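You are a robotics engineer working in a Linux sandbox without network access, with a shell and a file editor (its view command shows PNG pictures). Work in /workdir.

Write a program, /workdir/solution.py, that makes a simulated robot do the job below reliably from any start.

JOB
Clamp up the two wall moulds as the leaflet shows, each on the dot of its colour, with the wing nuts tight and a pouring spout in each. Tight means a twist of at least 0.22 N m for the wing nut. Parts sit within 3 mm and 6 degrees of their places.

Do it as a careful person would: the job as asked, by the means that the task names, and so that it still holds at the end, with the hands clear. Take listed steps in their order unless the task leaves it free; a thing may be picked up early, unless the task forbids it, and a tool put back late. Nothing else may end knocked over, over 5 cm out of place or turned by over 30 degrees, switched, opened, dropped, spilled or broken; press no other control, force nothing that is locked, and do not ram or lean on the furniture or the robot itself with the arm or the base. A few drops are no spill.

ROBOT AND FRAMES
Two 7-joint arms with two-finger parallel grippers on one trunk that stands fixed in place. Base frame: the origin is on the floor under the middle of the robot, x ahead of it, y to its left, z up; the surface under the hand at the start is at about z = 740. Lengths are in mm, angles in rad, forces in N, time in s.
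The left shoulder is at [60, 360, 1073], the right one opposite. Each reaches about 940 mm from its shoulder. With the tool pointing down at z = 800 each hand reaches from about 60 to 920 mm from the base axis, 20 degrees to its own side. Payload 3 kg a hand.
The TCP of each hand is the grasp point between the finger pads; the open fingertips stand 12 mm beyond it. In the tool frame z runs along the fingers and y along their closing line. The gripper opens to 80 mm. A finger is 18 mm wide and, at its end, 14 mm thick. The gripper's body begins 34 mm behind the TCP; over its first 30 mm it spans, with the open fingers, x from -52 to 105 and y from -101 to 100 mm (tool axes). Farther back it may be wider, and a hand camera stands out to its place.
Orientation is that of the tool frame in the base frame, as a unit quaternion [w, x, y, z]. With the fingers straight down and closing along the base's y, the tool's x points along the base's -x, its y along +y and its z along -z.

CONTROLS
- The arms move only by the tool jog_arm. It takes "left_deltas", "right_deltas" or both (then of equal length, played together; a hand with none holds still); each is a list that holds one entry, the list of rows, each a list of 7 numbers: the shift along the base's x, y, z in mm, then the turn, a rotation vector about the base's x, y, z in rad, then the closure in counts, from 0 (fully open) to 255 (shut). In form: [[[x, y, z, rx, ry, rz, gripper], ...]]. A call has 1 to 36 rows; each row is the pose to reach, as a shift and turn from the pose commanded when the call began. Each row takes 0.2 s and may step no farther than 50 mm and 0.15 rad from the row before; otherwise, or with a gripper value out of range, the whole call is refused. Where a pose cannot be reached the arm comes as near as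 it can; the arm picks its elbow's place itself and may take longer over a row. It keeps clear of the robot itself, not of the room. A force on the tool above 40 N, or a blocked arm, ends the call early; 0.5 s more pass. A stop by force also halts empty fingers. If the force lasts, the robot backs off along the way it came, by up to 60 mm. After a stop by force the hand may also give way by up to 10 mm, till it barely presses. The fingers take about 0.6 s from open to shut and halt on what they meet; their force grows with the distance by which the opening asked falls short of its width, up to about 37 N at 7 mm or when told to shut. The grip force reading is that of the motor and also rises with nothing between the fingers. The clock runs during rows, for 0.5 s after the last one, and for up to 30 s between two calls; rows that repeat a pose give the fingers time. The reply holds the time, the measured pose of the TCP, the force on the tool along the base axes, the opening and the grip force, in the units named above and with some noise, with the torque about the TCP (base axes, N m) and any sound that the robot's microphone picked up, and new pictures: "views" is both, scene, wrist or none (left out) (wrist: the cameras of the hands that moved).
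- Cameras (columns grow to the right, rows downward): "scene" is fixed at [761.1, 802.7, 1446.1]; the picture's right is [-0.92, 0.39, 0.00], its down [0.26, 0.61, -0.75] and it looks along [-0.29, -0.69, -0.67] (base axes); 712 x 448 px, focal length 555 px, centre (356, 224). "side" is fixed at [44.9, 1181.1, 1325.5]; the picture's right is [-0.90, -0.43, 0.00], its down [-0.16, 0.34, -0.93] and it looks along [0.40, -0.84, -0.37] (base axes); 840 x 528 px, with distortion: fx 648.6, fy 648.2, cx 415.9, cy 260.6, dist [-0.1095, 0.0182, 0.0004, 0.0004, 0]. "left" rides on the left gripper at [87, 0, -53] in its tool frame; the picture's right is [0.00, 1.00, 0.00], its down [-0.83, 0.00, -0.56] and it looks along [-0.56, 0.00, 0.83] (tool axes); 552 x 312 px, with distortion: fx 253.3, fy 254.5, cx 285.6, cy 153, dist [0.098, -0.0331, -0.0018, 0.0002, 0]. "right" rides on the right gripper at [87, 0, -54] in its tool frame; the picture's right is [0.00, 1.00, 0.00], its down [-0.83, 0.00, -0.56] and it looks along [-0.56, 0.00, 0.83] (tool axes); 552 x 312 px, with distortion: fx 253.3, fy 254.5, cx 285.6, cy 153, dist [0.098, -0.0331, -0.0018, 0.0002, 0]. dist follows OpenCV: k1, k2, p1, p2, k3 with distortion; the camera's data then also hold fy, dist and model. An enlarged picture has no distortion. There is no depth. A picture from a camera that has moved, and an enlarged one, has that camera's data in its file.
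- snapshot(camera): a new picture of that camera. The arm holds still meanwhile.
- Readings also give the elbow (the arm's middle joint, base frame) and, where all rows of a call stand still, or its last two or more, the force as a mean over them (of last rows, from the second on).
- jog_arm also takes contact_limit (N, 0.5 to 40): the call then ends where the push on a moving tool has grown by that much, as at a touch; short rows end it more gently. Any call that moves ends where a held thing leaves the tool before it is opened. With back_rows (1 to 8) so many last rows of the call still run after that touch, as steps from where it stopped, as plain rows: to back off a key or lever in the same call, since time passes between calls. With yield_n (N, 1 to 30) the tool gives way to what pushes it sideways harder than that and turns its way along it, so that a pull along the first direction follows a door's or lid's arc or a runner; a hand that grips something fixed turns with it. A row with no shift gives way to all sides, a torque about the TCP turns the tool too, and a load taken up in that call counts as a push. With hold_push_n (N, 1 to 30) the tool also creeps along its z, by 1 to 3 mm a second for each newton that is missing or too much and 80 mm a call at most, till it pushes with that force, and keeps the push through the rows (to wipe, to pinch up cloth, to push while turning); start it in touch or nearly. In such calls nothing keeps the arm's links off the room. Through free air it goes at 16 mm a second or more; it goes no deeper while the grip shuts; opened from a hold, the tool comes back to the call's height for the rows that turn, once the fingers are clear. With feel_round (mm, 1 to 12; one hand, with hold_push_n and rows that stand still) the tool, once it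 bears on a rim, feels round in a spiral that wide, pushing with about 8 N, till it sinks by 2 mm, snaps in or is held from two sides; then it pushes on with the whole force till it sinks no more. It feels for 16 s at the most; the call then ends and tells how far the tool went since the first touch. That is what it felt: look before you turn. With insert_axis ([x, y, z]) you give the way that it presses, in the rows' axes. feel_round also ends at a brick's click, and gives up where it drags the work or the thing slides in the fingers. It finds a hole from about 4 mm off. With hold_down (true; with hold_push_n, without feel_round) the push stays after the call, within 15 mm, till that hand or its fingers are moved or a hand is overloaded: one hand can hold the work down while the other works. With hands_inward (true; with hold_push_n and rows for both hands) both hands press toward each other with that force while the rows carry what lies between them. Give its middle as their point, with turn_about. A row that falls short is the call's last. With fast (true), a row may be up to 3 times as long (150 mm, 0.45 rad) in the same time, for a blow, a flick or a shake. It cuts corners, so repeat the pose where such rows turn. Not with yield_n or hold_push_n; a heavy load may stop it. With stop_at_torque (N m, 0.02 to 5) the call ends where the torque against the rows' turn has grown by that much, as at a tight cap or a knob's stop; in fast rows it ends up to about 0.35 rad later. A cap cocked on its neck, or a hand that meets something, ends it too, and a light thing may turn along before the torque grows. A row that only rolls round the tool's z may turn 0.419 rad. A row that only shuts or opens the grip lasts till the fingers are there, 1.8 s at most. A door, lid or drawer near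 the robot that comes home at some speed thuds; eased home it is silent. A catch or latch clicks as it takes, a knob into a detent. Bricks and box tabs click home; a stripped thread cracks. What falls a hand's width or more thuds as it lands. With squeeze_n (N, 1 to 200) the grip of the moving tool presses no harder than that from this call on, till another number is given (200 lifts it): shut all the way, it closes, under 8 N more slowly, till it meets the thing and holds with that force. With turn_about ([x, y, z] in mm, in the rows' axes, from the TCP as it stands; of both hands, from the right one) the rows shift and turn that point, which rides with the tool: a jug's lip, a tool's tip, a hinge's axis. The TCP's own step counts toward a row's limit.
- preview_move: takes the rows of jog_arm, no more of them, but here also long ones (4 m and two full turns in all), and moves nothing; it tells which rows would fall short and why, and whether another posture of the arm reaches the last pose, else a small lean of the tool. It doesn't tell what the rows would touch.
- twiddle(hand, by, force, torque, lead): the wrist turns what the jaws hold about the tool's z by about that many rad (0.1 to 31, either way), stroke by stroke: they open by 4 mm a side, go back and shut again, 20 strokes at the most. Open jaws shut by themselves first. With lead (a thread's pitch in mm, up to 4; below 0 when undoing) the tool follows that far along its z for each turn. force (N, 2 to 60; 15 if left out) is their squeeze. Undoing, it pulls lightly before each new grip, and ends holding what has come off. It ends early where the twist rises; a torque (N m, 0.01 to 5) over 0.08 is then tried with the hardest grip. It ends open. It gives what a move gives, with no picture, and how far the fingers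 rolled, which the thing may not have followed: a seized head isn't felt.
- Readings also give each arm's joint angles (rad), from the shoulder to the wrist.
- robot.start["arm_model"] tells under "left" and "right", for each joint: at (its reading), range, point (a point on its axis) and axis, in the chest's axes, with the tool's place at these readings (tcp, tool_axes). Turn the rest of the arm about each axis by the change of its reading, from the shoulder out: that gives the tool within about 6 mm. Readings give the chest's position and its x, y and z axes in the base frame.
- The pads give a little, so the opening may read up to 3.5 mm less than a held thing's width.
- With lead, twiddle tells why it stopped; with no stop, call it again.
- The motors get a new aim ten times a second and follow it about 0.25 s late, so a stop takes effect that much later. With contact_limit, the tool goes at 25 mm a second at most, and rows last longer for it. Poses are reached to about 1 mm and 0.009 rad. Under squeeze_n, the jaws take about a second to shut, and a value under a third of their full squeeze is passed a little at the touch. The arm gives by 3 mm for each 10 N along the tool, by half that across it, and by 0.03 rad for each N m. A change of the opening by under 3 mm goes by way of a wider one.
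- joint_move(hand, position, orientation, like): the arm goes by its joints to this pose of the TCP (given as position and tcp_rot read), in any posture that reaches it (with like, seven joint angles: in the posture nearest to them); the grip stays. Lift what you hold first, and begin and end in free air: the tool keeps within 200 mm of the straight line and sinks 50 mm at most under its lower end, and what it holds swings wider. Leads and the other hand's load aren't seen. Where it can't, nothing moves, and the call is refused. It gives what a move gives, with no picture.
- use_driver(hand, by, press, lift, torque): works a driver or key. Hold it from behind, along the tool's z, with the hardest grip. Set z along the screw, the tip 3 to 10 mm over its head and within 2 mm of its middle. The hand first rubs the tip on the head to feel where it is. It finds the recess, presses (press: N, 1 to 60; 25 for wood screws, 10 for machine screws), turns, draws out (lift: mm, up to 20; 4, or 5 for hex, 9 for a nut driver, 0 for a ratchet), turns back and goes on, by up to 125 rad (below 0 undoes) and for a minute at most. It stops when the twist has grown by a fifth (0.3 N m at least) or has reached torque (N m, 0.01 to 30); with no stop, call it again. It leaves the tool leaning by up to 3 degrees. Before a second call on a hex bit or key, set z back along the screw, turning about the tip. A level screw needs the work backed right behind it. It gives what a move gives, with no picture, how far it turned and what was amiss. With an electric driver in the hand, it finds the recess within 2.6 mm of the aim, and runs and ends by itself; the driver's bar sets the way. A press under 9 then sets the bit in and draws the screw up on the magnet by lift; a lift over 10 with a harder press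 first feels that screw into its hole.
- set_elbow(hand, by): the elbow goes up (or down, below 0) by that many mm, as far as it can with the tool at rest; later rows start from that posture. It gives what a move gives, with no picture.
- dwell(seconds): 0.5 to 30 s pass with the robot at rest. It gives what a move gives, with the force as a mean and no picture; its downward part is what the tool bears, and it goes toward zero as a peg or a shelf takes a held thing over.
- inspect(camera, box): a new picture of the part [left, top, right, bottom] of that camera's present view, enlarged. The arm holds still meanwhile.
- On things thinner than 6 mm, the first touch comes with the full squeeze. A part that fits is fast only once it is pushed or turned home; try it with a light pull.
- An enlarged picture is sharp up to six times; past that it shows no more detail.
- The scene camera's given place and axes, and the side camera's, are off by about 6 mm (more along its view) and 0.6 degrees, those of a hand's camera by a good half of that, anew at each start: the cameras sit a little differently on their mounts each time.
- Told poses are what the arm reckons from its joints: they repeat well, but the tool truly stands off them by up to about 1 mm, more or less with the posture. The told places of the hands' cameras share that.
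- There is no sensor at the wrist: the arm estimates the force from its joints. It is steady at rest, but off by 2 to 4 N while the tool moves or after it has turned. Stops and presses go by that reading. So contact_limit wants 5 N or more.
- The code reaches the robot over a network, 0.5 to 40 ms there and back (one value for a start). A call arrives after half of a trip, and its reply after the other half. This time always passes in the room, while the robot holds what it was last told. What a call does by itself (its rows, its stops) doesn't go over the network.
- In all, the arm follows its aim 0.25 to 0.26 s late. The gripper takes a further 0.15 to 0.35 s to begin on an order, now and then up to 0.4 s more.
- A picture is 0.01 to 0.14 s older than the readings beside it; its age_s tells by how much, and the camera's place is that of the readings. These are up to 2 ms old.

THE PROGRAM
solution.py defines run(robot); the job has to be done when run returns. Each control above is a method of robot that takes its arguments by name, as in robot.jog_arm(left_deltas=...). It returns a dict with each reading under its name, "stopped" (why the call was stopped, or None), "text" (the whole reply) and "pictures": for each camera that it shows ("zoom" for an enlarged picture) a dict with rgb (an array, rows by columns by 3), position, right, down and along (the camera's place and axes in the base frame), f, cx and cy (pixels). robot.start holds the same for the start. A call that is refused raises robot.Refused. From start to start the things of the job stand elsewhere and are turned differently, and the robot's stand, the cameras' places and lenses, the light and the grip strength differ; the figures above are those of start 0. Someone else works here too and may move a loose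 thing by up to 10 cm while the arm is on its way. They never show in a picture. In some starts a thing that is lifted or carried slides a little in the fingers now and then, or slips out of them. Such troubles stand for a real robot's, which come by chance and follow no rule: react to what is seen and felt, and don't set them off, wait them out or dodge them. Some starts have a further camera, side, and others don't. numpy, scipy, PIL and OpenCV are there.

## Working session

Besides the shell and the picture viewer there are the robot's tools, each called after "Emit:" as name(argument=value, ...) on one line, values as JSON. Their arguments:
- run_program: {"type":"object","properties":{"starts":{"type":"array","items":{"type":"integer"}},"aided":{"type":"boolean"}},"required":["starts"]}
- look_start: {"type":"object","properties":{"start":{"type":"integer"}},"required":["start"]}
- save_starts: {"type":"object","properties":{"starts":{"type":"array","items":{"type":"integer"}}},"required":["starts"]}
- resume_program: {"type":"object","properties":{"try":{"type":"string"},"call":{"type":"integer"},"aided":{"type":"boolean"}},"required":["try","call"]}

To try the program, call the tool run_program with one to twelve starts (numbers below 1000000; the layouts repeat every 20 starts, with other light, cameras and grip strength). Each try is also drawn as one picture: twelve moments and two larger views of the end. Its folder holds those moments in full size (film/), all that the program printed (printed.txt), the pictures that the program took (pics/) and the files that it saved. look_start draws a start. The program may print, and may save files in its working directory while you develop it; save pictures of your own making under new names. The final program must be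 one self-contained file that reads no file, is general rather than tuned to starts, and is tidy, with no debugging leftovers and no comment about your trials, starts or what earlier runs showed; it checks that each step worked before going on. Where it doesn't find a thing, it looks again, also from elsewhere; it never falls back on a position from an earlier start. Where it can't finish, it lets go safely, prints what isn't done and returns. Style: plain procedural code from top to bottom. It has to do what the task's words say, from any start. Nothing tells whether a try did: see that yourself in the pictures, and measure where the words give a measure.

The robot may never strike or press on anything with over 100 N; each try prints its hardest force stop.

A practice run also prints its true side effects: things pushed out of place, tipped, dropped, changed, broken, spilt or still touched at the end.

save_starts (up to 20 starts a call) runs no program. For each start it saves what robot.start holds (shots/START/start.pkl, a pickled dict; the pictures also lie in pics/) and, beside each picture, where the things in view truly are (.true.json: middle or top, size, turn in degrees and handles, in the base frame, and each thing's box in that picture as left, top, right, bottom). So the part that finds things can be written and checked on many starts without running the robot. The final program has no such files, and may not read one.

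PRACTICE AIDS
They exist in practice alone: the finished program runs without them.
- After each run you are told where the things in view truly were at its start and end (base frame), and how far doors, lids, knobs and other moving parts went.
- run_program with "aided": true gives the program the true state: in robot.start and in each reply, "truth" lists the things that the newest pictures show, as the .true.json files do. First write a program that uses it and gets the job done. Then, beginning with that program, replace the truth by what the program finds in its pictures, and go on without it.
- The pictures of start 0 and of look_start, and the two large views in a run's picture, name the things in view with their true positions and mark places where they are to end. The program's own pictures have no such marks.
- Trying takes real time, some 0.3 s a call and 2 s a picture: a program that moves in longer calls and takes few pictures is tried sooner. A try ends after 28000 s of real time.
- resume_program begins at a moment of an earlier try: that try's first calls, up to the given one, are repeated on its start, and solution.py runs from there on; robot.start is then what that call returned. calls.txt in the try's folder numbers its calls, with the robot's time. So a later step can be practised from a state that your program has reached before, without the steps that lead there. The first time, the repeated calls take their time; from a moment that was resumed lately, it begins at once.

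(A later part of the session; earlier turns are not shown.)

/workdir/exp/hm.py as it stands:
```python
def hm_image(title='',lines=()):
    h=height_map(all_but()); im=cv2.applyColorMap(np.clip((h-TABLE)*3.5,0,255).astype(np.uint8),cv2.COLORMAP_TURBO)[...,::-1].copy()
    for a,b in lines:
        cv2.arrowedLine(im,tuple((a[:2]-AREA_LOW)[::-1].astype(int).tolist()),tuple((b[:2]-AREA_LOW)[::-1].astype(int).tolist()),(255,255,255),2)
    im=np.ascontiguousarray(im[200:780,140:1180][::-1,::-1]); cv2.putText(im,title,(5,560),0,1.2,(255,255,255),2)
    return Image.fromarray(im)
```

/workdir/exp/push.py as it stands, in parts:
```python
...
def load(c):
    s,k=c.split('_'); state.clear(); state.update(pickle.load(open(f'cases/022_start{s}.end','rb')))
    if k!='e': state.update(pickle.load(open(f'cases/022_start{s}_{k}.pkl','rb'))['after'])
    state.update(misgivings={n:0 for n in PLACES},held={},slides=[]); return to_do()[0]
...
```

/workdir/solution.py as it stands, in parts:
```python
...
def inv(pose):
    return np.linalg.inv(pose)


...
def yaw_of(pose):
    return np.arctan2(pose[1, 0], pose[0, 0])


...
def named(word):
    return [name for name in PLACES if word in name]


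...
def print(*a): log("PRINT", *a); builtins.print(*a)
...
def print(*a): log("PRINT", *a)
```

```bash
cd /workdir; cat src/b_arm.py src/f_room.py src/k_nuts.py
```

```text
# ---------------------------------------------------------------- arms

def call(name, **arguments):
    reply = getattr(state["robot"], name)(**arguments)
    if "left_position" in reply:
        state["reading"] = reply
    return reply


def reading(hand, name):
    return np.array(state["reading"][f"{hand}_{name}"], float)


def tool_pose(hand):
    pose = shift(*reading(hand, "position"))
    pose[:3, :3] = Rotation.from_quat(np.roll(reading(hand, "tcp_rot"), -1)).as_matrix()
    return pose


def arm_model(start, hand):
    """Joint axes and tool pose of an arm in the base frame."""
    told = start["arm_model"][hand]
    chest = shift(*start["chest position"])
    chest[:3, :3] = np.transpose(start["chest axes"])
    tool = shift(*told["tcp"])
    tool[:3, :3] = np.transpose(told["tool_axes"])
    limits = np.array(told["range"]) + [0.15, -0.15]
    limits[3, 0] = 0.74  # short of the stretched elbow, where the arm loses its way
    limits[5, 0] = 0.25  # short of the stretched wrist
    return {"at": np.array(told["at"]), "limits": limits, "tool": chest @ tool,
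            "points": apply(chest, told["point"]), "axes": unit(np.array(told["axis"]) @ chest[:3, :3].T)}


def forward(hand, joints):
    """Tool poses, joint axes and points on them, for rows of joint angles."""
    arm = state["arms"][hand]
    motion = np.tile(np.eye(4), (len(joints), 1, 1))
    step = motion.copy()
    axes, points = [], []
    for axis, point, angle in zip(arm["axes"], arm["points"], (joints - arm["at"]).T):
        axes.append(motion[:, :3, :3] @ axis)
        points.append(motion[:, :3, :3] @ point + motion[:, :3, 3])
        step[:, :3, :3] = Rotation.from_rotvec(np.outer(angle, axis)).as_matrix()
        step[:, :3, 3] = point - step[:, :3, :3] @ point
        motion = motion @ step
    return motion @ arm["tool"], np.stack(axes, 1), np.stack(points, 1)


def solve_arm(hand, poses):
    """Elbow-up joint angles for tool poses, and which of the poses are in safe reach."""
    arm = state["arms"][hand]
    poses = np.reshape(poses, (-1, 4, 4))
    low, high = arm["limits"].T
    free = [0, 1, 3, 4, 5]
    joints = np.tile([0, 0.5, 0, 1.8, 0, 1.0, 0], (len(poses), 1))
    for _ in range(16):
        tool, axes, points = forward(hand, joints)
        miss = np.hstack([poses[:, :3, 3] - tool[:, :3, 3], 300 * (poses[:, :3, 2] - tool[:, :3, 2])])
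        rates = np.concatenate([np.cross(axes, tool[:, None, :3, 3] - points),
                                300 * np.cross(axes, tool[:, None, :3, 2])], 2)[:, free]
        step = np.linalg.solve(rates @ rates.transpose(0, 2, 1) + 25 * np.eye(5), rates @ miss[..., None])[..., 0]
        joints[:, free] += step / np.maximum(1, np.abs(step).max(1, keepdims=True) / 0.4)
        joints = np.clip(joints, low, high)
    have, want = tool[:, :3, 0], poses[:, :3, 0]
    roll = np.arctan2((np.cross(have, want) * axes[:, 6]).sum(1), (have * want).sum(1))
    middle = (low[6] + high[6]) / 2
    joints[:, 6] = middle + wrap(roll - middle)
    return joints, (norm(miss) < 0.5) & (joints[:, 6] > low[6]) & (joints[:, 6] < high[6])


def roll_sign(hand):
    """+1 where the last joint counts a roll about the tool's z as positive."""
    arm = state["arms"][hand]
    return np.sign(arm["axes"][6] @ arm["tool"][:3, 2])


def between(hand, start, end, fractions):
    """Poses on the straight way from start to end, rolling the way that the wrist allows."""
    first, last = solve_arm(hand, [start, end])[0][:, 6]
    roll = roll_sign(hand) * (last - first)
    rest = rotvec(end @ turn(z=-roll) @ inv(start))
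    poses = []
    for part in fractions:
        pose = turn(*rest * part) @ start @ turn(z=roll * part)
        pose[:3, 3] = start[:3, 3] + part * (end[:3, 3] - start[:3, 3])
        poses.append(pose)
    return poses


def send(hand, poses, gaps=None, free=False, **options):
    """One jog through the poses. The pose last ordered is kept up to date from where the tool lands in free air."""
    start = state["aim"][hand]
    gaps = gaps or [state["gap"][hand]] * len(poses)
    rows = [[*(pose[:3, 3] - start[:3, 3]).tolist(), *rotvec(pose @ inv(start)).tolist(),
             float(np.clip(255 * (1 - gap / 80), 0, 255))] for pose, gap in zip(poses, gaps)]
    reply = call("jog_arm", **{f"{hand}_deltas": [rows]}, **options)
    state["gap"][hand] = gaps[-1]
    off = inv(poses[-1]) @ tool_pose(hand)
    if reply["stopped"] or "hold_push_n" in options or "yield_n" in options:
        state["aim"][hand], state["landings"][hand] = tool_pose(hand), 0
    elif free:
        state["landings"][hand] = min(state["landings"][hand] + 1, 5)
        state["aim"][hand] = nudge(poses[-1], np.r_[off[:3, 3], rotvec(off)] / state["landings"][hand])
    else:
        state["aim"][hand] = poses[-1]
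    return reply


def move(hand, *targets, stride=40.0, free=True, **options):
    """Straight moves through the targets, easing in and out, at most stride mm a row."""
    poses = [state["aim"][hand]]
    for target in targets:
        rough = between(hand, poses[-1], target, np.linspace(0, 1, 9))
        angle = 8 * max(norm(rotvec(b @ inv(a))) for a, b in zip(rough, rough[1:]))
        count = int(1.3 * max(norm(target[:3, 3] - poses[-1][:3, 3]) / stride, angle / 0.13)) + 1
        even = np.arange(1, count + 1) / count
        poses += between(hand, poses[-1], target, even - 0.3 * np.sin(2 * np.pi * even) / (2 * np.pi))
    poses = poses[1:] + poses[-1:]
    while poses:
        start = state["aim"][hand]
        count = next((k for k, pose in enumerate(poses[:36]) if norm(rotvec(pose @ inv(start))) > 2.4), 36)
        reply = send(hand, poses[:count], free=free and len(poses) <= count, **options)
        if reply["stopped"]:
            break
        poses = poses[count:]
    return reply


def lift_elbow(hand):
    """Brings the elbow back up where it has crept to the side, toward the wall or the other arm."""
    if abs(reading(hand, "joint angles")[2]) > 0.33:
        call("set_elbow", hand=hand, by=120)
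        state["aim"][hand], state["landings"][hand] = tool_pose(hand), 0


def grip(hand, gap, **options):
    return send(hand, [state["aim"][hand]], [gap], **options)


# ---------------------------------------------------------------- room to move

MARGIN_COSTS = {1: 3.0, 2: 1.0, 4: 0.3, 6: 0.0}
BODY_MARGIN = 10
CRUISE = TABLE + 95
PARK = {hand: shift(400, 450 * SIDE[hand], 1020) @ DOWN for hand in HANDS}


def things(names):
    """Shapes and poses of those of the named things whose poses are known."""
    return [(shape_of(name), state["poses"][name]) for name in names if name in state["poses"]]


def all_but(*names):
    return things(name for name in state["poses"] if name not in names)


def loose():
    """The parts that are known to lie about."""
    return [name for name in PLACES if name in state["poses"] and name not in state["placed"]]


def height_map(standing):
    """The height of the table and of the things that stand on it, for each square mm."""
    heights = np.full(AREA_HIGH - AREA_LOW, TABLE, np.float32)
    for shape, pose in standing:
        for solid in shape["solids"]:
            corners = apply(pose, solid["corners"])[:, :2]
            low, high = np.clip([np.floor(corners.min(0)), np.ceil(corners.max(0))], AREA_LOW, AREA_HIGH).astype(int)
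            planes = solid["planes"] @ inv(pose)
            rising = planes[:, 2] >= 0
            cuts = -(grid(*map(np.arange, low, high), 0)[:, :, 0] @ planes[:, :3].T + planes[:, 3])
            cuts /= planes[:, 2] + np.where(rising, 1e-9, -1e-9)
            top, bottom = cuts[..., rising].min(-1), cuts[..., ~rising].max(-1)
            window = heights[tuple(map(slice, low - AREA_LOW, high - AREA_LOW))]
            window[...] = np.where(top > bottom, np.maximum(window, top), window)
    return heights


def widened(heights, margin):
    steps = np.arange(-margin, margin + 1)
    return cv2.dilate(heights, (np.hypot(steps, steps[:, None]) < margin + 0.5).astype(np.uint8))


def height_at(heights, points):
    cells = np.clip((points[..., :2] - AREA_LOW + 0.5).astype(int), 0, AREA_HIGH - AREA_LOW - 1)
    return heights[cells[..., 0], cells[..., 1]]


def headroom(heights, points):
    """How far the lowest of the points is above what lies under it."""
    return (points[..., 2] - height_at(heights, points)).min(-1)


def on_table(points, border=0.0):
    """Which points are over the part of the table round the board where the work is done."""
    own = apply(inv(state["poses"]["board"]), points)
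    return (np.abs(own[..., :2]) < [580 - border, 400 - border]).all(-1)


def obstacles(*but, more=()):
    """Height maps of all but the named things, widened by each of the margins."""
    heights = height_map([*all_but(*but), *more])
    return {margin: widened(heights, margin) for margin in (0, *MARGIN_COSTS, BODY_MARGIN)}


def levelled(name, pose):
    """The pose tipped about the thing's middle into the nearest way in which it can lie on level ground."""
    up = max((pose[:3, :3] @ attitude[2, :3] for attitude in ATTITUDES[kind_of(name)]), key=lambda up: up[2])
    middle = shift(*middle_of(name, pose))
    return middle @ turn(*unit(np.cross(up, UP)) * np.arccos(min(up[2], 1))) @ inv(middle) @ pose


def settled(name, pose):
    """A measured pose, rid of the small errors that would have the part hover over the ground or sink into it."""
    ground, points = cv2.erode(height_map(things(["board"])), np.ones((5, 5))), skin_of(shape_of(name), 4)
    if abs(headroom(ground, apply(pose, points))) > 3.5:
        return pose
    if norm(apply(levelled(name, pose), points) - apply(pose, points)).max() < (3.5 if is_small(name) else 1.6):
        pose = levelled(name, pose)
    return shift(z=-headroom(ground, apply(pose, points))) @ pose


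def way_out(tools):
    """The direction along the pads that is nearest to straight up."""
    return unit(UP - tools[..., 2, 1, None] * tools[..., :3, 1])


def finger_skins(gaps):
    one = FINGER_SKIN + np.reshape(gaps, (-1, 1, 1)) * [0, 0.5, 0]
    return np.concatenate([one, one * [1, -1, 1]], 1)


def rate(tools, widths, maps):
    """What it costs each hand to stand at tool poses round things so wide (inf: no way), and the openings to use."""
    cramped, gaps = np.full(len(tools), np.inf), widths + 2.0
    clear = np.flatnonzero((tools[:, 2, 2] < -0.35) & (np.abs(tools[:, 2, 1]) < 0.5))
    body = apply_all(tools[clear], BODY_SKIN)
    clear = clear[(headroom(maps[BODY_MARGIN], body) > 3) & on_table(body[:, ::7]).all(1)]
    for margin, cost in MARGIN_COSTS.items():
        fingers = apply_all(tools[clear], finger_skins(widths[clear] + 2 * margin))
        fingers = np.hstack([fingers, fingers + 12 * way_out(tools[clear])[:, None]])
        clear = clear[headroom(maps[margin], fingers) > -0.5]
        cramped[clear], gaps[clear] = cost, widths[clear] + 2 * margin
    costs, clear = np.full((2, len(tools)), np.inf), np.flatnonzero(np.isfinite(cramped))
    for cost, hand in zip(costs, HANDS if len(clear) else ()):
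        joints, reached = solve_arm(hand, np.vstack([tools[clear], shift(z=90) @ tools[clear]]))
        across = -SIDE[hand] * apply_all(tools[clear], BODY_SKIN[::7])[..., 1]
        able = reached.reshape(2, -1).all(0) & (across.max(1) < 320)
        strain = 2 * np.maximum(0, 1.1 - joints[:len(clear), 3]) + (across.mean(1) + 600) / 2000
        cost[clear[able]] = (cramped[clear] + strain + np.arccos(-tools[clear, 2, 2].clip(-1, 1)))[able]
    return costs, gaps


def load_of(hand, tool):
    """Shape and pose of what the hand holds, if anything, with the tool at this pose."""
    return [(shape_of(name), tool @ seat) for holder, (name, seat, _) in state["held"].items() if holder == hand]


def cruise_room(hand, tools):
    """How far the hand and its load are above the height that is safe for free moves, at each tool pose."""
    load = [apply(pose, skin_of(shape, 12)) for shape, pose in load_of(hand, np.eye(4))]
    points = np.vstack([BODY_SKIN, *finger_skins([0, 40, 80])[:, ::3], *load])
    heights = np.maximum(cv2.dilate(height_map(all_but()), np.ones((27, 27))) + 10, CRUISE)
    return headroom(heights, apply_all(np.array(tools), points))


def parked(hand):
    return norm((state["aim"][hand] - PARK[hand])[:3, 3]) < 20


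def travel(hand, target):
    """Takes the hand to the target over the top of all that stands on the table, with the other hand parked."""
    other = HANDS[hand == "left"]
    if target is not PARK[hand] and not parked(other):
        travel(other, PARK[other])
    lift_elbow(hand)
    start = state["aim"][hand]
    way = np.array(between(hand, start, target, np.linspace(0, 1, 40)))
    level = (way[:, 2, 3] - cruise_room(hand, way)).max()
    corners = [shift(z=level - pose[2, 3]) @ pose for pose in (start, target) if pose[2, 3] < level - 1]
    for targets in ([*corners, target], [target]):
        if move(hand, *targets)["stopped"] or norm((tool_pose(hand) - target)[:3, 3]) > 25:
            break
        if norm((tool_pose(hand) - target)[:3, 3]) < 4:
            return
    raise Trouble(f"the {hand} hand did not get where it was sent ({state['reading']['stopped'] or 'it fell short'})")


# ---------------------------------------------------------------- wing nuts

PITCH = 1.0
TWIST = 0.4  # N m that a nut is to bear, well over the 0.22 that is asked


def nut_angle(hand, pose):
    """The wrist's angle for a tool or nut pose, as stud_tool counts it."""
    return wrap(yaw_of(pose @ DOWN) + SIDE[hand] * np.pi / 2)


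def stroke(hand, angle, pace, **options):
    """Turns the gripped nut clockwise on its stud by the angle, following the thread."""
    plate, start = state["poses"]["plate"], state["aim"][hand]
    axis = shift(*start[:3, 3] - plate[:3, 3]) @ plate
    if hand in state["held"]:
        axis[:3, 3] = (start @ state["held"][hand][1])[:3, 3]
    angles = np.linspace(0, angle, int(angle / pace) + 2)[1:]
    poses = [axis @ turn(z=-a) @ shift(z=-PITCH * a / (2 * np.pi)) @ inv(axis) @ start for a in angles]
    return send(hand, poses, **options)


def roll_to(hand, tool):
    """Takes the open fingers round the nut to the tool pose."""
    angle = nut_angle(hand, state["aim"][hand]) - nut_angle(hand, tool)
    for part in (0.5, 0.5) if abs(angle) > 3.1 else (1,):
        angles = np.linspace(0, part * angle, int(abs(part * angle) / 0.39) + 2)[1:]
        send(hand, [state["aim"][hand] @ turn(z=a) for a in angles])
    move(hand, tool, stride=10)


def watch_nut(hand, name):
    """With the hand over a nut: measures where the plate is, and how the nut stands on its stud."""
    nut = state["placed"].pop(name)
    views = [picture(hand, apply(state["poses"]["plate"] @ nut, box(-40, 40, -40, 40, -10, 20)))]
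    seen = refit_plate(views, things([name]), leeway=(3, 3, 1, 0.003, 0.003, 0.05))
    stud = state["poses"]["plate"] @ shift(PLACES[name][0, 3], 0, nut[2, 3])
    groups = [[stud @ shift(z=z) @ turn(z=yaw) for yaw in circle(24, np.pi)] for z in (-1.5, 0, 1.5)]
    if seen and not accept(name, [best_fit(SHAPES["nut"], groups, views, things(["plate"]), spread=2.7, grain=0.6,
                                           leeway=(0.3, 0.3, 3, 0.02, 0.02, 0.3))], 0.35):
        raise Trouble(f"the {name} is not to be seen on its stud")
    state["placed"][name] = inv(state["poses"]["plate"]) @ state["poses"][name]
    if not seen:
        raise Trouble("the plate is no longer where it was")
    return state["placed"][name]


def twist_reading(hand):
    return np.mean([call("dwell", seconds=0.5)[f"{hand}_ft_torque"][2] for _ in range(4)])


def start_nut(hand):
    """Gives the nut that is held on its stud its first half turn."""
    name, seat, _ = state["held"][hand]
    stroke(hand, 3.1, 0.14, stop_at_torque=0.6)
    state["poses"][name] = tool_pose(hand) @ seat
    state["placed"][name] = inv(state["poses"]["plate"]) @ state["poses"][name]
    del state["held"][hand]
    grip(hand, NUT_GAP)


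def go_to_nut(name):
    """Lowers the open fingers of the better placed hand round a nut on its stud, and tells which hand that is."""
    plate = state["poses"]["plate"]
    costs = sweep_costs([plate], name, obstacles(name, "plate"))[:, 0] + [0.5 * parked(hand) for hand in HANDS]
    if np.isinf(costs).all():
        raise Trouble(f"the {name} is out of reach")
    hand = HANDS[costs.argmin()]
    travel(hand, above(hand, stud_tool(hand, plate, name, np.pi / 2)))
    grip(hand, NUT_GAP, squeeze_n=200)
    height = watch_nut(hand, name)[2, 3]
    tool = stud_tool(hand, state["poses"]["plate"], name, np.pi / 2, height + 2)
    if not arrive(hand, tool):
        raise Trouble(f"the fingers met something on their way round the {name}")
    return hand


def feel_tight(hand, room, stride, limit):
    """Turns the gripped nut on in short steps till the torque reads the limit or stays high, and gives that reading."""
    strained = 0
    while room > 0.05:
        step = min(0.1 if strained else stride, room)
        stroke(hand, step, 0.12, stop_at_torque=1.0)
        room -= step
        if strained or reading(hand, "ft_torque")[2] > 0.25:
            twist = twist_reading(hand)
            strained = strained + 1 if twist > 0.27 else 0
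            if twist > limit or strained > 8:
                return twist
    return None


def screw(hand, name):
    """Turns a nut down stroke by stroke till it bears the twist. That eases the other nuts, unless it hardly turns."""
    nut, turned_by, limit = watch_nut(hand, name), 0.0, TWIST + 0.17
    for _ in range(24):
        angle = wrap(nut_angle(hand, state["poses"][name]) - SWEEP + np.pi / 2, np.pi) + SWEEP - np.pi / 2
        roll_to(hand, stud_tool(hand, state["poses"]["plate"], name, angle, max(nut[2, 3], BAR_TOP)))
        grip(hand, 0)
        room, loaded = min(angle + SWEEP, 3.1), None
        if nut[2, 3] > BAR_TOP + 2.2 and name not in state["down"]:
            stroke(hand, room, 0.39, stop_at_torque=0.6)
        else:
            loaded = feel_tight(hand, room, 0.15 if name in state["down"] else 0.35, limit)
        rolled = angle - nut_angle(hand, tool_pose(hand))
        grip(hand, NUT_GAP)
        before, nut = nut, watch_nut(hand, name)
        turned_by += rolled + wrap(yaw_of(before) - yaw_of(nut) - rolled, np.pi)
        if loaded is not None and nut[2, 3] < BAR_TOP + 2.2:
            state["down"].add(name)
            if loaded - twist_reading(hand) > TWIST:
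                state["tight"] = {name} | (state["tight"] if turned_by < 0.3 else set())
                return rise(hand)
            limit = min(limit + 0.08, 2 * TWIST)
    raise Trouble(f"the {name} does not come tight")
```

```bash
cd /workdir; cat src/g_look.py src/h_find.py; cat exp/e12.py exp/load.py exp/dev3.py; cat tools/final.sh
```

```text
# ---------------------------------------------------------------- looking

def picture(hand, points, margin=6):
    """A view of the hand's camera, enlarged to the part that holds the points."""
    lens = state["lens"][hand]
    size = np.array(lens["rgb"].shape[1::-1], float)
    seen = apply(inv(tool_pose(hand) @ state["mount"][hand]), points)
    rays = np.clip(seen / np.maximum(seen[:, 2:], 1), [-1.3, -1.3, 1], [1.3, 1.3, 1])
    matrix = np.array([[lens["f"], 0, lens["cx"]], [0, lens.get("fy", lens["f"]), lens["cy"]], [0, 0, 1]])
    pixels = cv2.projectPoints(rays, np.zeros(3), np.zeros(3), matrix, lens.get("dist"))[0][:, 0]
    low, high = np.clip(pixels.min(0) - margin, 0, size), np.clip(pixels.max(0) + margin, 0, size)
    extent = size * np.clip(((high - low) / size).max(), 1 / 6, 1)
    corner = np.clip((low + high - extent) / 2, 0, size - extent)
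    reply = call("inspect", camera=hand, box=[int(round(value)) for value in (*corner, *(corner + extent))])
    return make_view(hand, reply["pictures"]["zoom"])


def look(hand, point, distance, half, yaw=0.0, lean=0.0, side=0.0):
    """A view of what lies within half (x, y, z) of the point, from as near to the asked direction as the arm gets."""
    eye = turn(z=yaw) @ turn(x=side) @ turn(y=0.5 - lean) @ DOWN @ shift(*-MOUNT[:3, 3])
    eye = eye @ shift(*distance * np.array([np.sin(0.5), 0, -np.cos(0.5)]))
    hinge = unit(np.cross(UP, state["arms"][hand]["points"][0] - point))
    tools = np.array([shift(*point) @ turn(*hinge * tip) @ eye for tip in np.arange(0, 1.0, 0.08)])
    joints, reached = solve_arm(hand, tools)
    usable = np.flatnonzero(reached & (joints[:, 3] > 0.9) & (cruise_room(hand, tools) > 0))
    if not len(usable):
        return []
    travel(hand, tools[usable[0]])
    return [picture(hand, point + box(-1, 1, -1, 1, -1, 1) * half)]


def look_twice(point, distance, half):
    hand = looker(point)
    return [view for side in (0.3, -0.3) for view in look(hand, point, distance, half, 0.0, 0.35, side * SIDE[hand])]


def looker(point):
    """The free hand that is best placed to look at the point."""
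    return min(HANDS, key=lambda hand: 1000 * (hand in state["held"]) + 120 * parked(hand) - SIDE[hand] * point[1])


def calibrate(hand):
    """Finds how the hand's camera truly sits on it, from views of the plate from all sides."""
    shape, guess, side = SHAPES["plate"], state["poses"]["plate"], SIDE[hand]
    near = np.sign(guess[1, 0]) * side
    views = []
    for x, distance, yaw, lean, aside in ((60, 200, 1.4, 0.4, 0), (90, 190, 0, 0.5, -0.3), (0, 320, 0, 0.3, 0),
                                          (30, 190, 0, 0.3, 0.3), (50, 200, -1.6, 0.4, 0), (40, 300, -2.9, 0, 0),
                                          (70, 200, -2.9, 0.2, 0)):
        views += look(hand, apply(guess, [near * x, 0, 25]), distance, (70, 70, 20), side * yaw, lean, side * aside)
    if len(views) < 5:
        raise Trouble(f"the {hand} hand could not look at the plate from enough sides")

    def residuals(values):
        return np.concatenate([misses(match, nudge(guess, values[:6]), match["view"]["tool"] @ nudge(MOUNT, values[6:]))
                               for match in matches])

    starts = [shift(z=z) @ guess @ turn(z=yaw) for z in (-12, 0, 12) for yaw in np.linspace(-0.06, 0.06, 5)]
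    fits = [best_fit(shape, [starts], [view], spread=22, grain=1.4) for view in views]
    good = 0.8 * max(hits.mean() for _, hits in fits)
    matches = [{**match, "span": 40} for view, (pose, hits) in zip(views, fits) if hits.mean() > good
               for match in match_views(shape, pose, [view], (), 1)]
    steps = np.zeros(12)
    for reach in (3, 2, 1.5, 1, 0.7, 0.5):
        if len(matches) < 2:
            break
        steps = adjust(residuals, matches, steps, np.repeat([100, 1, 30, 0.05], 3))
        state["mount"][hand] = nudge(MOUNT, steps[6:])
        matches = match_views(shape, nudge(guess, steps[:6]), views, (), reach)
    if not accept("plate", [fit(shape, nudge(guess, steps[:6]), views, reaches=(0.5,))], 0.42):
        state["mount"][hand] = MOUNT
        raise Trouble(f"the {hand} camera's views of the plate do not agree")


def assembly():
    return joined([(SHAPES["plate"], np.eye(4)), *((shape_of(name), pose) for name, pose in state["placed"].items())])


def accept(name, fits, least):
    """Notes the best of the fits as the thing's pose if a large enough share of its edges is seen."""
    good = [found for found in fits if found[1].mean() > least]
    if good:
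        pose = max(good, key=lambda found: merit(found, least))[0]
        state["poses"][name] = settled(name, pose) if name in PLACES else pose
    if good and name == "plate":
        state["poses"].update({part: state["poses"]["plate"] @ pose for part, pose in state["placed"].items()})
    return bool(good)


def refit_plate(views, others=(), hints=(), spread=4.5, **options):
    """Measures the plate anew near its last pose or near the hints, and tells whether it is seen there."""
    groups = [[guess] for guess in (levelled("plate", state["poses"]["plate"]), state["poses"]["plate"], *hints)]
    return bool(views) and accept("plate", [best_fit(assembly(), groups, views, others, spread, **options)], 0.23)


def sight_plate(hand, tool, place, half):
    """Measures the plate round a place on it from two sides, with the hand turned as it will be at the tool pose.

    The load is kept from going behind the plate, where it would be hard to get back if it fell."""
    whole, plate = assembly(), state["poses"]["plate"]
    wanted = np.abs(whole["points"][:, 0] - place[0, 3]) < half
    steps = np.arange(-135, 136, 45)
    tools = np.array([shift(*offset) @ tool for offset in grid(steps[steps <= 0], steps, 0).reshape(-1, 3)])
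    tools[:, 2, 3] += np.maximum(70, -cruise_room(hand, tools))
    tools = tools[solve_arm(hand, tools)[1]]
    lens, scores, views = state["lens"][hand], [], []
    for pose in tools:
        view = {**lens, "hand": hand, "tool": pose, "centre": np.array([lens["cx"], lens["cy"]]),
                "near": fingers_at(pose, reading(hand, "opening")) + load_of(hand, pose)}
        scores.append(wanted[seen_edges(view, whole, plate)].sum() / norm((camera_of(view) - plate @ place)[:3, 3]))
    rays = unit((tools @ MOUNT - plate @ place)[:, :3, 3])
    first, second = (tools[np.argmax(scores * apart)] for apart in (1, norm(np.cross(rays, rays[np.argmax(scores)]))))
    for pose in sorted((first, second), key=lambda pose: norm((pose - state["aim"][hand])[:3, 3])):
        travel(hand, pose)
        views.append(picture(hand, apply(plate, whole["points"][wanted])))
        views[-1]["near"] += load_of(hand, views[-1]["tool"])
    if not refit_plate(views):
        find_plate(look_twice(plate[:3, 3], 400, (180, 260, 0)))
        raise Trouble("the plate is no longer where it was")


# ---------------------------------------------------------------- finding things in pictures

CELL = 4
CELLS = grid(*map(np.arange, AREA_LOW, AREA_HIGH, (CELL, CELL)), 0)[:, :, 0]
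# Range of hue in degrees and of strength, for each material.
COLOURS = {"grey": (-181, 181, -1, 0.12), "pink": (-40, 10, 0.2, 9), "brown": (16, 42, 0.22, 9),
           "amber": (55, 88, 0.65, 9), "blue": (-175, -115, 0.2, 9)}
FLAT_PARTS = {"pink": named("pink"), "blue": named("blue"), "brown": ["bar"]}


def chroma(view):
    return -np.diff(np.log(cv2.blur(view["rgb"], (3, 3)).astype(np.float32) + 5), axis=2)


def colour_cast(views):
    """The tint that grey has in these views."""
    tints = np.concatenate([chroma(view)[::4, ::4].reshape(-1, 2) for view in views])
    cast = np.array([0.0, 0.03])
    for width in (0.14, 0.08):
        cast = np.median([cast, *tints[norm(tints - cast) < width]], 0)
    return cast


def covered(view, things):
    """The pixels of the view that the things cover."""
    mask = np.zeros(view["rgb"].shape[:2], np.uint8)
    for shape, pose in things:
        for solid in shape["solids"]:
            pixels = np.clip(project(view, apply(pose, solid["corners"])), -2e4, 2e4)
            cv2.fillConvexPoly(mask, cv2.convexHull(pixels.round().astype(np.int32)), 1)
    return mask


def coloured(view, colour):
    """The pixels of the view that have the colour."""
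    low, high, weak, strong = COLOURS[colour]
    tint = chroma(view) - state["cast"][view["hand"]]
    hue = np.degrees(np.arctan2(tint[..., 1], tint[..., 0]))
    return (hue > low) & (hue < high) & (norm(tint) > weak) & (norm(tint) < strong)


def colour_map(views, colour, height, but=()):
    """For each cell, the share of the views that show the colour at that height, but for the named things."""
    votes, voters = np.zeros((2, *CELLS.shape[:2]), np.float32)
    for view in views:
        mask = coloured(view, colour) & (covered(view, things(["leaflet", *but])) == 0)
        pixels = project(view, CELLS + (TABLE + height) * UP)
        votes += inside(view, pixels) * sample(cv2.blur(mask.astype(np.float32), (3, 3)), pixels)
        voters += inside(view, pixels)
    return votes / np.maximum(voters, 1) * (on_table(CELLS, 50) if "board" in state["poses"] else 1)


def peaks(scores, least, count, apart):
    """The cells with the highest scores that lie so far apart."""
    cells = []
    while len(cells) < count and scores.max() > least:
        cells.append(np.unravel_index(scores.argmax(), scores.shape))
        scores = np.where(norm(CELLS - CELLS[cells[-1]]) < apart, least, scores)
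    return cells


def patches(marks, yaws, count, apart):
    """Level poses at which the marks (map, place along x, length, width) best lie on patches of their maps."""
    scores = np.zeros((len(yaws), *CELLS.shape[:2]), np.float32)
    for shares, x, length, width in marks:
        half = int((np.hypot(abs(x) + length / 2, width / 2) + 20) / CELL)
        steps = CELL * np.arange(-half, half + 1)
        for score, yaw in zip(scores, yaws):
            own = apply(shift(-x) @ turn(z=-yaw), grid(steps, steps, 0)[:, :, 0])
            out = (np.abs(own[..., :2]) - [length / 2, width / 2]).max(-1)
            body, rim = out <= 0, (out > 2) & (out < 12)
            kernel = (body / body.sum() - 0.6 * rim / rim.sum()) / len(marks)
            score += cv2.filter2D(shares, -1, kernel, borderType=cv2.BORDER_CONSTANT)
    best = scores.argmax(0)
    return [shift(*CELLS[cell]) @ turn(z=yaws[best[cell]]) for cell in peaks(scores.max(0), 0.2, count, apart)]


def missing(names):
    return [name for name in names if name not in state["poses"] and name not in dict.fromkeys(
        held[0] for held in state["held"].values())]


def find_furniture(views):
    """Finds the work board, which lies across in front of the robot, and the leaflet that stands behind it."""
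    level = {"reaches": (16, 10, 6, 3, 2), "leeway": (20, 20, 0.001, 1e-5, 1e-5, 0.1)}
    state["poses"].pop("leaflet", None)
    grey = colour_map(views, "grey", 8)
    guesses = patches([(grey, 0, 660, 300)], np.linspace(-0.6, 0.6, 31) - np.pi / 2, 1, 0)
    if accept("board", [fit(SHAPES["board"], shift(z=TABLE) @ guess, views, **level) for guess in guesses], 0.08):
        board = state["poses"]["board"]
        behind = apply(inv(board), CELLS)[..., 1]
        marks = [(grey * (behind > 158) * (behind < 250), 0, 425, 24)]
        guesses = patches(marks, yaw_of(board) + np.linspace(-0.1, 0.1, 11), 4, 12)
        fits = [fit(SHAPES["leaflet"], guess @ shift(x, y, TABLE), views, **level)
                for guess in guesses for x in (-12, 0, 12) for y in (0, -12, -24, -36)]
        accept("leaflet", [found for found in fits if (inv(board) @ found[0])[1, 3] > 161], 0.08)
    if missing(["board", "leaflet"]):
        raise Trouble("the board or the leaflet is not to be seen")


def find_plate(views):
    """Finds the plate by the colours of its dots, or of what has been put on them."""
    if "bar" in state["placed"]:
        marks = [(colour_map(views, "brown", 70), 0, 270, 50)]
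        guesses = [guess @ turn(z=yaw) for guess in patches(marks, circle(60, np.pi), 1, 0) for yaw in circle(2)]
        guesses = [guess for guess in guesses if guess[:3, 0] @ state["poses"]["plate"][:3, 0] > 0]
    else:
        marks = [(colour_map(views, colour, 45), x, 85, 55) if f"{colour} keyed half" in state["placed"]
                 else (colour_map(views, colour, 22), x, 23, 23) for colour, x in DOTS.items()]
        guesses = patches(marks, circle(90), 2, 30)
    whole = assembly()
    fits = [fit(whole, shift(z=TABLE + height) @ guess, views, reaches=(10, 7, 5, 3, 2, 1))
            for guess in guesses for height in (3, BOARD_HEIGHT)]
    if not accept("plate", fits + [fit(whole, pose, views) for _, pose in things(["plate"])], 0.12):
        raise Trouble("the plate is not to be seen")
    if state["calibrated"]:
        refit_plate(look_twice(middle_of("plate", state["poses"]["plate"]), 320, (80, 150, 30)), spread=9)


def block_of(colour):
    """The flat parts of a colour as a plain block round its middle, and its size."""
    size = np.ptp(shape_of(FLAT_PARTS[colour][0])["solids"][0]["corners"], axis=0)
    return make_shape([box(-1, 1, -1, 1, -1, 1) * size / 2]), size


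def covering_poses(colour, guess, views):
    """Poses of a block, leaning any way, that cover the most of the colour for which no known part accounts."""
    def worth(pose):
        return sum(gain[covered(view, [(block, pose)]) > 0].sum() for view, gain in zip(views, gains))

    (block, size), known, chance = block_of(colour), things(["leaflet", *FLAT_PARTS[colour]]), np.random.default_rng(0)
    views = [coarse(view, guess[:3, 3], 2) for view in views]
    gains = [np.where(coloured(view, colour), 1.0 - covered(view, known), -1) for view in views]
    poses = [guess @ turn(z=yaw) @ turn(x=roll) for yaw in circle(4, np.pi) for roll in circle(3, np.pi)]
    for stride in np.geomspace(14, 1, 30):
        steps = chance.normal(0, stride, (24, 6)) / [1, 1, 1, *size[[1, 0, 0]] / 2]
        jolts = [np.eye(4), *(nudge(np.eye(4), step) for step in steps)]
        poses = [max(pose @ jolts, key=worth) for pose in poses]
    return sorted(poses, key=worth)[-5:]


def is_free(colour, pose):
    """Whether a block at this pose keeps out of the known parts of its colour."""
    size, steps = block_of(colour)[1], np.linspace(-0.35, 0.35, 9)
    points = apply(pose, grid(steps, steps, 0) * size)
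    return not any((np.abs(apply(inv(known), points) / size - UP / 2) < 0.5).all(-1).any()
                   for _, known in things(FLAT_PARTS[colour]))


def find_flat_part(colour, guess):
    """Looks closely at a block near the guess, notes it as the part whose marks it bears, and gives the views."""
    (block, size), others = block_of(colour), all_but("board")
    views = look_twice(guess[:3, 3], 200 + size[0] / 2, np.ptp(apply(guess, block["corners"]), axis=0) / 2 + 18)
    if not views:
        return views
    fits = [best_fit(block, [[pose @ turn(x=roll) for roll in (0, -0.2, 0.2, -0.4, 0.4)]], views, others, 7, 1.5)
            for pose in (guess, *covering_poses(colour, guess, views))]
    pose = max(fits, key=lambda found: (is_free(colour, found[0]), merit(found)))[0]
    guesses = [pose @ turn(x=np.pi * (pose[2, 2] < 0)) @ turn(z=yaw) @ attitude @ shift(z=-size[2] / 2)
               for attitude in ATTITUDES[kind_of(FLAT_PARTS[colour][0])][:2] for yaw in circle(2)]
    fits = [(name, fit(shape_of(name), guess, views, others, (1.5, 1, 1)))
            for name in FLAT_PARTS[colour] if name not in state["placed"] for guess in guesses]
    name, found = max(fits, key=lambda entry: merit(entry[1], 0.3))
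    accept(name, [found] * is_free(colour, pose), 0.48)
    return views


def find_flat_parts(colour, views):
    """Seeks the halves of one colour, or the bar: lying level, then fallen against something, then on its fellow."""
    names, (length, width, height) = FLAT_PARTS[colour], block_of(colour)[1]

    def seek(spots):
        for spot in spots:
            under = apply(spot, grid(np.linspace(-0.4, 0.4, 25) * length, np.linspace(-0.4, 0.4, 5) * width, 0))
            ground = height_at(height_map(all_but()), under).mean()
            if missing(names):
                find_flat_part(colour, shift(*spot[:2, 3], ground + height / 2 + 2) @ turn(z=yaw_of(spot)))

    seek(patches([(colour_map(views, colour, 25, names), 0, length, width)], circle(45, np.pi), 3, length / 2))
    seek(patches([(colour_map(views, colour, 45, names), 0, 0.6 * length, 30)], circle(12, np.pi), 2, length))
    seek([pose for _, pose in things(names)])


def odd_spots(views, count):
    """Places where the views show crossing edges that no known thing accounts for, the plainest first."""
    known = all_but()
    votes, voters = np.zeros((2, *CELLS.shape[:2]), np.float32)
    ground = height_at(cv2.erode(height_map(known), np.ones((13, 13))), CELLS)
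    for view in views:
        weight = 1 - 0.7 * covered(view, all_but("board")).astype(np.float32)
        marks = [apply(pose, shape["points"][seen_edges(view, shape, pose)]) for shape, pose in known]
        for pixel in project(view, np.vstack(marks)).round().astype(int).tolist():
            cv2.circle(weight, pixel, 5, 0, -1)
        weight[cv2.dilate(covered(view, things(["leaflet"]) + view["near"]), np.ones((15, 15))) > 0] = 0
        right, down = slopes_of(view["rgb"], 1.3)
        xx, xy, yy = (cv2.GaussianBlur((a * b).sum(2) * weight, (0, 0), 8)
                      for a, b in ((right, right), (right, down), (down, down)))
        crossing = np.sqrt(np.maximum((xx + yy) / 2 - np.hypot((xx - yy) / 2, xy), 0))
        pixels = project(view, CELLS + (ground[..., None] + 10) * UP)
        votes += inside(view, pixels, 12) * sample(crossing, pixels)
        voters += inside(view, pixels, 12)
    return [CELLS[cell] for cell in peaks(votes / np.maximum(voters, 1) * on_table(CELLS, 50), 0.008, count, 24)]


def is_new(point, apart):
    """Whether the point lies so far apart from all nuts and spouts that are known."""
    middles = [middle_of(name, pose) for name, pose in state["poses"].items() if is_small(name)]
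    return all(norm((middle - point)[:2]) > apart for middle in middles)


def fit_small_part(name, spot, views):
    """Fits of a nut or a spout near the spot, for the ways in which it may lie."""
    steps = np.arange(-15, 16, 2)
    around = height_at(height_map(all_but()), spot + grid(steps, steps, 0))
    grounds = {round(height) for height in np.percentile(around, (15, 65, 88), method="nearest")}
    fits = []
    for attitude in ATTITUDES[kind_of(name)]:
        yaws = circle(24) if abs(attitude[2, 2]) < 0.99 else circle(12 if "nut" in name else 1, np.pi)
        groups = [[resting(name, turn(z=yaw) @ attitude, (*spot[:2], ground)) for yaw in yaws] for ground in grounds]
        if views and all(hits.mean() < 0.66 for _, hits in fits):
            pose, hits = best_fit(shape_of(name), groups, views, all_but())
            fits += [(pose, hits)] * is_new(middle_of(name, pose), 10)
    return fits


def find_small_parts(names, spots):
    for spot in spots:
        if missing(names) and is_new(spot, 18):
            near = look_twice(spot + (TABLE + 25) * UP, 220, (35, 35, 25))
            name = missing(names)[0]
            accept(name, fit_small_part(name, spot, near), 0.46)


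def look_again(name):
    """Measures a part anew from close by, and gives the views of it."""
    pose = state["poses"].pop(name)
    middle = middle_of(name, pose)
    if is_small(name):
        views = look_twice(middle, 215, np.ptp(apply(pose, shape_of(name)["corners"]), axis=0) / 2 + 25)
        fits = [best_fit(shape_of(name), [[pose]], views, all_but(), spread=9)] if views else []
        if all(hits.mean() < 0.6 for _, hits in fits):
            fits += fit_small_part(name, middle * [1, 1, 0], views)
        accept(name, fits, 0.46)
    else:
        colour = next(colour for colour, names in FLAT_PARTS.items() if name in names)
        views = find_flat_part(colour, pose @ shift(z=block_of(colour)[1][2] / 2))
    if missing([name]):
        raise Trouble(f"the {name} is not where it was left")
    return views


def survey(offset=0.0):
    """Looks over the whole table, makes sure of the things that are known and finds those that are not."""
    stations = [np.array([x + offset, y, TABLE + 10]) for k, y in enumerate((-290 - abs(offset), 15, 320 + abs(offset)))
                for x in (470, 650, 830)[::(-1) ** k]]
    views = [view for point in stations for view in look(looker(point), point, 410, (130, 230, 0))]
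    if state["calibrated"]:
        find_plate(views)
    else:
        state["cast"] = {hand: colour_cast([view for view in views if view["hand"] == hand]) for hand in HANDS}
        find_furniture(views)
        find_plate(views)
        for hand in HANDS:
            calibrate(hand)
        find_furniture(views)
        state["calibrated"] = True
    for name in loose():
        _, hits = fit(shape_of(name), state["poses"][name], views, all_but(name), (1.5, 1), (1, 1, 1, 0.02, 0.02, 0.02))
        if hits.mean() < 0.45 or name == state["handled"]:
            attempt(look_again, name)
    for colour, names in FLAT_PARTS.items():
        if missing(names):
            find_flat_parts(colour, views)
    cups = patches([(colour_map(views, "amber", 36), 0, 27, 27)], [0], 4, 26)
    find_small_parts(named("spout"), [cup[:3, 3] for cup in cups])
    find_small_parts(named("nut"), odd_spots(views, 7))

RNG = np.random.default_rng()
_th = take_hold
def take_hold(hand, tool, width, squeeze=200):
    r = _th(hand, tool, width, DEV.get("sq", 200)); DEV["open"] = [float(reading(hand, "opening"))]; DEV["tipz"] = apply(tool_pose(hand), finger_skins(width)[0])[:, 2].min(); return r
def trial(name, k):
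    P = state["poses"][name]; G = GRASPS["nut"]; roll = np.arcsin(P[2, 0])
    if P[2, 2] > 0.9:
        DEV["sq"] = 200
        C = grasp_costs(P[None], G, obstacles(name))[0][:, 0]; T = P @ G[0]
        C = C + np.where((G[1] == 36) & (T[:, 2, 2] > -0.72), 0, 50); h, g = np.unravel_index(C.argmin(), C.shape); hand = HANDS[h]
        pick(hand, name, g)
        spot = middle_of(name, rests(name, obstacles(), False)[0, 0]) - [0, 0, 10]
        poses = np.array([resting(name, turn(z=y) @ turn(x=a), spot + [0, 0, 6]) for y in circle(8) for a in (1.6, -1.6, 0)])
        c = grasp_costs(poses, held_grasp(hand), obstacles())[0][h, :, 0] + 20 * poses[:, 2, 2] + RNG.random(len(poses)) * .5
        gap = hover(hand, poses[c.argmin()], 0 * UP); let_go(hand, gap); look_again(name)
        return
    hand, g, stops = plan(name); DEV["sq"] = DEV["next"][0]; DEV["next"] = np.roll(DEV["next"], -int(G[1][g] == 35)).tolist(); DEV["open"] = []
    tag = f"T tilt {np.degrees(tilt_of(P)):.0f} roll {roll:.2f} w{G[1][g]:.0f} c{G[2][g]:.1f} pitch {180 - np.degrees(tilt_of(P @ G[0][g])):.0f} sq {DEV['sq']}"
    try:
        pick(hand, name, g); DEV["open"].append(float(reading(hand, "opening")))
        tag += f" skew {np.arccos(abs(state['held'][hand][1][1, 0])):.2f}"
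        set_down(hand, *stops); log("RESULT", tag, DEV["open"], "ok", f"{np.degrees(tilt_of(state['poses'][name])):.0f}")
    except Trouble as e:
        log("RESULT", tag, DEV["open"], str(e)[:50]); state["poses"].setdefault(name, P); raise
def back(name):
    free_hands(False)
    for h in HANDS:
        if not parked(h): rise(h)
    if name not in state["poses"] or not attempt(look_again, name): survey()
def run(robot):
    load_state(robot); DEV["next"] = RNG.permutation([4, 8, 16]).tolist()
    name = min(named("nut"), key=lambda n: state["poses"][n][2, 2]); look_again(name)
    for k in range(60):
        if state["reading"]["clock"] > 900: break
        if not attempt(trial, name, k): attempt(back, name)
def print(*a): log("PRINT", *a)

def load_state(robot):
    import glob
    begin(robot)
    def diff(f): S = pickle.load(open(f, "rb")); return sum(np.abs(S["lens"][h]["rgb"].astype(float) - state["lens"][h]["rgb"]).mean() for h in HANDS)
    f = min(glob.glob("/workdir/cases/*.init"), key=diff); S = pickle.load(open(f, "rb")); log("loaded", f, diff(f)); assert diff(f) < 15
    state.update({k: S[k] for k in ("poses", "mount", "cast", "calibrated")})

import pickle, time, builtins, sys
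np.set_printoptions(precision=2, suppress=True, linewidth=200)
DEV = {"calls": 0, "t0": time.time(), "views": [], "truth": {}, "n": 0}
def tilt_of(pose): return np.arccos(np.clip(pose[2, 2], -1, 1))
def show(pose): return f"{pose[:3,3].round(1)} yaw {np.degrees(yaw_of(pose)):.1f} tilt {np.degrees(tilt_of(pose)):.1f}"
def small(E): return f"{E[:3,3]} {np.degrees(rotvec(E)).round(1)}"
def log(*a):
    with open("dev.txt", "a") as f: builtins.print(f"[{DEV['calls']} {state['reading'].get('clock')} {time.time()-DEV['t0']:.0f}]", *a, file=f)
def print(*a): log("PRINT", *a); builtins.print(*a)
_call = call
def call(name, **k):
    r = _call(name, **k); DEV["calls"] += 1
    if r.get("truth"): DEV["last_truth"] = r["truth"]
    for h in HANDS:
        if f"{h}_deltas" in k or k.get("hand") == h:
            with open("joints.txt", "a") as f: builtins.print(DEV["calls"], name, h, *r[h + "_position"], *r[h + "_tcp_rot"], *r[h + "_joint angles"], *r[h + "_elbow"], file=f)
    x = [l for l in r["text"].split("\n") if not l.startswith(("left_", "right_", "chest", "left joints allow", "right joints allow", "clock", "stops so far"))]
    if x and name != "inspect": log("   reply:", " | ".join(x)[:110])
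    return r
def truth_near(name, pose):
    key = "keyed" if "keyed" in name else "holed" if "holed" in name else kind_of(name); c = middle_of(name, pose)
    C = [t for t in DEV.get("last_truth", []) + state["robot"].start.get("truth", []) * (not state["placed"]) if key in t["name"] and "tilt" in t]
    if not C: return ""
    t = min(C, key=lambda t: norm(c - t["centre"]))
    return f"ERR {(c - t['centre']).round(1)} {wrap(np.degrees(yaw_of(pose)) - t['yaw'], 360 if key in ('keyed', 'plate') else 180):.1f} {np.degrees(tilt_of(pose)) - t['tilt']:.1f}"
def caller():
    f = sys._getframe(2)
    while f.f_code.co_name in ("look", "look_twice", "<listcomp>", "<genexpr>"): f = f.f_back
    return f.f_code.co_name
_picture = picture
def picture(hand, points, margin=6):
    v = _picture(hand, points, margin); DEV["view"] = v

    return v
def draw(tag, shape, pose):
    v = DEV["view"]; im = v["rgb"].copy()
    for u in project(v, apply(pose, shape["points"][seen_edges(v, shape, pose)])): cv2.circle(im, tuple(np.round(u * 16).astype(int).tolist()), 8, (0, 255, 0), -1, cv2.LINE_AA, 4)
    cv2.imwrite(f"o{DEV['calls']:04d}_{tag.replace(' ', '_')}.jpg", im[..., ::-1])
_accept = accept
def accept(name, fits, least):
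    ok = _accept(name, fits, least)
    if fits:
        b = max(fits, key=lambda f: merit(f, least)); log("accept" if ok else "REJECT", sys._getframe(1).f_code.co_name, name, show(b[0]), f"q {b[1].mean():.2f}/{len(b[1])}", truth_near(name, b[0]))
        draw(name, assembly() if name == "plate" else shape_of(name), b[0])
    return ok
def dump(): pickle.dump({"log": DEV["views"], "truth": state["robot"].start.get("truth"), "state": {k: v for k, v in state.items() if k not in ("robot", "reading")}}, open("log.pkl", "wb"))
cd /workdir; cat src/*.py > solution.py
python - <<'P'
import ast,re,builtins,collections
s=open('solution.py').read(); t=ast.parse(s)
loads=collections.Counter(n.id for n in ast.walk(t) if isinstance(n,ast.Name) and isinstance(n.ctx,ast.Load))
defs={n.id for n in ast.walk(t) if isinstance(n,ast.Name) and isinstance(n.ctx,ast.Store)}|{n.name for n in ast.walk(t) if isinstance(n,(ast.FunctionDef,ast.ClassDef))}|{n.arg for n in ast.walk(t) if isinstance(n,ast.arg)}
print('unused',[d for d in defs if not loads[d] and d not in('_','run')])
print('undefined',[l for l in loads if l not in defs and not hasattr(builtins,l)])
for f in ast.walk(t):
    if isinstance(f,ast.FunctionDef):
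        L={n.id for n in ast.walk(f) if isinstance(n,ast.Name) and isinstance(n.ctx,ast.Load)}
        S={n.id for n in ast.walk(f) if isinstance(n,ast.Name) and isinstance(n.ctx,ast.Store)}|{n.arg for n in ast.walk(f) if isinstance(n,ast.arg)}
        if S-L-{'_'}: print('local unused',f.name,S-L-{'_'})
print('long',[(i+1,len(l)) for i,l in enumerate(s.split('\n')) if len(l)>125]); print('gaps',[s[:m.start()].count('\n') for m in re.finditer(r'\n{4,}|[^\n]\n\n?(def |# ---)(?<!----\n\ndef )',s) if '# ---' not in s[:m.start()].split('\n')[-1]], len(s.split('\n')),'lines')
import solution
P
```

```bash
cd /workdir; sh tools/final.sh; cat exp/push.py | head -60; cat tools/ed.py; cat tools/p.sh; ls runs | tail -20; export OMP_NUM_THREADS=1; python - <<'P'
import pickle, numpy as np
from solution import *
np.set_printoptions(precision=2, suppress=True)
for s in (104,106,108):
    S=pickle.load(open(f'cases/023_start{s}.init','rb'))
    B=S['poses']['board']; print(s,B[:3,3],np.degrees(yaw_of(B)))
    for n in named('nut'):
        P=S['poses'][n]
        if P[2,2]<0.99: print(n, P[:3,3]); print(inv(B)@P)
P
```

```text
unused ['score']
undefined ['np', 'ConvexHull', 'itertools', 'cv2', 'Rotation', 'trouble']
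local unused patches {'score'}
local unused goal_costs {'cost'}
long []
gaps [] 1908 lines
import time
exec(open('/workdir/tools/off.py').read()); exec(open('/workdir/exp/hm.py').read())
out=[]; lines=[]
def reach_for(hand,name,grasp,gap):
    T=state['poses'][name]@grasp; state['aim'][hand]=T; out.append(f"\n  [SLIDE {name} {hand[0]} at {T[:3,3].round()} z {T[:3,2].round(2)} y {T[:3,1].round(2)}"); return T
def feel(hand,T,*a): out.append(f"by {(T-state['aim'][hand])[:2,3].round()}]"); lines.append((state['aim'][hand][:3,3],T[:3,3])); state["aim"][hand]=T
def tool_pose(h): return state["aim"][h]
survey=take_hold=arrive=grip=move=rise=lambda *a,**k: True
def look_again(name):
    P=levelled(name,state['poses'][name]); pts=apply(P,skin_of(shape_of(name),5)); g=height_at(cv2.erode(height_map(all_but(name)),np.ones((3,3))),pts)
    if (g>g.max()-2).mean()>0.6: state['poses'][name]=shift(z=g.max()-pts[:,2].min())@P
def pick(hand,name,n):
    G=GRASPS[kind_of(name)]; state['held'][hand]=name,inv(G[0][n]),G[1][n]; global T0; T0=state['poses'].pop(name)@G[0][n]; out.append(f'PICK {name}')
def set_down(hand,poses,onward):
    c=grasp_costs(shift(z=DROP)@poses,held_grasp(hand),obstacles())[0][HANDS.index(hand),:,0]+onward; P=poses[c.argmin()]; name,_,w=state['held'].pop(hand)
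    out.append(f"[{name} {hand[0]} w{w:.0f} tilt {180-np.degrees(tilt_of(T0)):.0f} > part {np.degrees(tilt_of(P)):.0f}]")
    state['poses'][name]=settled(name,levelled(name,P))
def load(c):
    s,k=c.split('_'); state.clear(); state.update(pickle.load(open(f'cases/022_start{s}.end','rb')))
    if k!='e': state.update(pickle.load(open(f'cases/022_start{s}_{k}.pkl','rb'))['after'])
    state.update(misgivings={n:0 for n in PLACES},held={},slides=[]); return to_do()[0]
def go(name):
    for it in range(12):
        try: fetch(name)
        except Trouble as e: out.append(f"!!{e}"); break
        if state['held']: break
    else: out.append('!!LOOP')
if __name__=='__main__':
  for c in sys.argv[1:]:
    name=load(c); out.clear(); lines.clear(); t0=time.time(); P=dict(state['poses']); go(name)
    state['poses']=P; hm_image(c,lines).save(f'/tmp/h{c}.png')
    print(c,name,show(P[name]),f'{time.time()-t0:.0f}s',*out,flush=True)
def sub(f,a,b):
    f='/workdir/'+f; s=open(f).read(); assert s.count(a)==1,(f,a,s.count(a)); open(f,'w').write(s.replace(a,b))
def redef(f,name,text):
    import re
    f='/workdir/'+f; s=open(f).read(); i=s.index(f'def {name}('); m=re.search(r'\n\n\n(?=\S)',s[i:]); j=i+m.start()+1 if m else len(s)
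    open(f,'w').write(s[:i]+text.lstrip('\n')+s[j+(2 if not text else 0):])
p () 
{ 
    r=$1;
    shift;
    for n in "$@";
    do
        echo runs/${r}/pics/${n}_zoom.png;
    done
}
022_start6
022_start8
022_start9
023_start100
023_start101
023_start103
023_start104
023_start106
023_start107
023_start108
023_start109
023_start111
023_start112
023_start113
023_start117
024_start104
024_start106
024_start108
025_start104
025_start106
104 [654.63 -54.96 740.  ] -90.02007243017093
nut 2 [ 498.06 -306.9   748.29]
[[   0.93    0.34   -0.16  251.99]
 [  -0.14   -0.08   -0.99 -156.48]
 [  -0.35    0.94   -0.03    8.29]
 [   0.      0.      0.      1.  ]]
106 [704.64  -4.82 740.  ] -89.93125040624723
nut 3 [ 572.94 -352.48  752.86]
[[   0.06    0.57    0.82  347.5 ]
 [   1.     -0.03   -0.05 -132.12]
 [   0.      0.82   -0.57   12.86]
 [   0.      0.      0.      1.  ]]
108 [655.33  -4.39 740.  ] -90.02695321963753
nut 3 [485.88   6.65 752.86]
[[   1.      0.      0.    -10.97]
 [   0.01   -0.57   -0.82 -169.46]
 [   0.      0.82   -0.57   12.86]
 [   0.      0.      0.      1.  ]]
```

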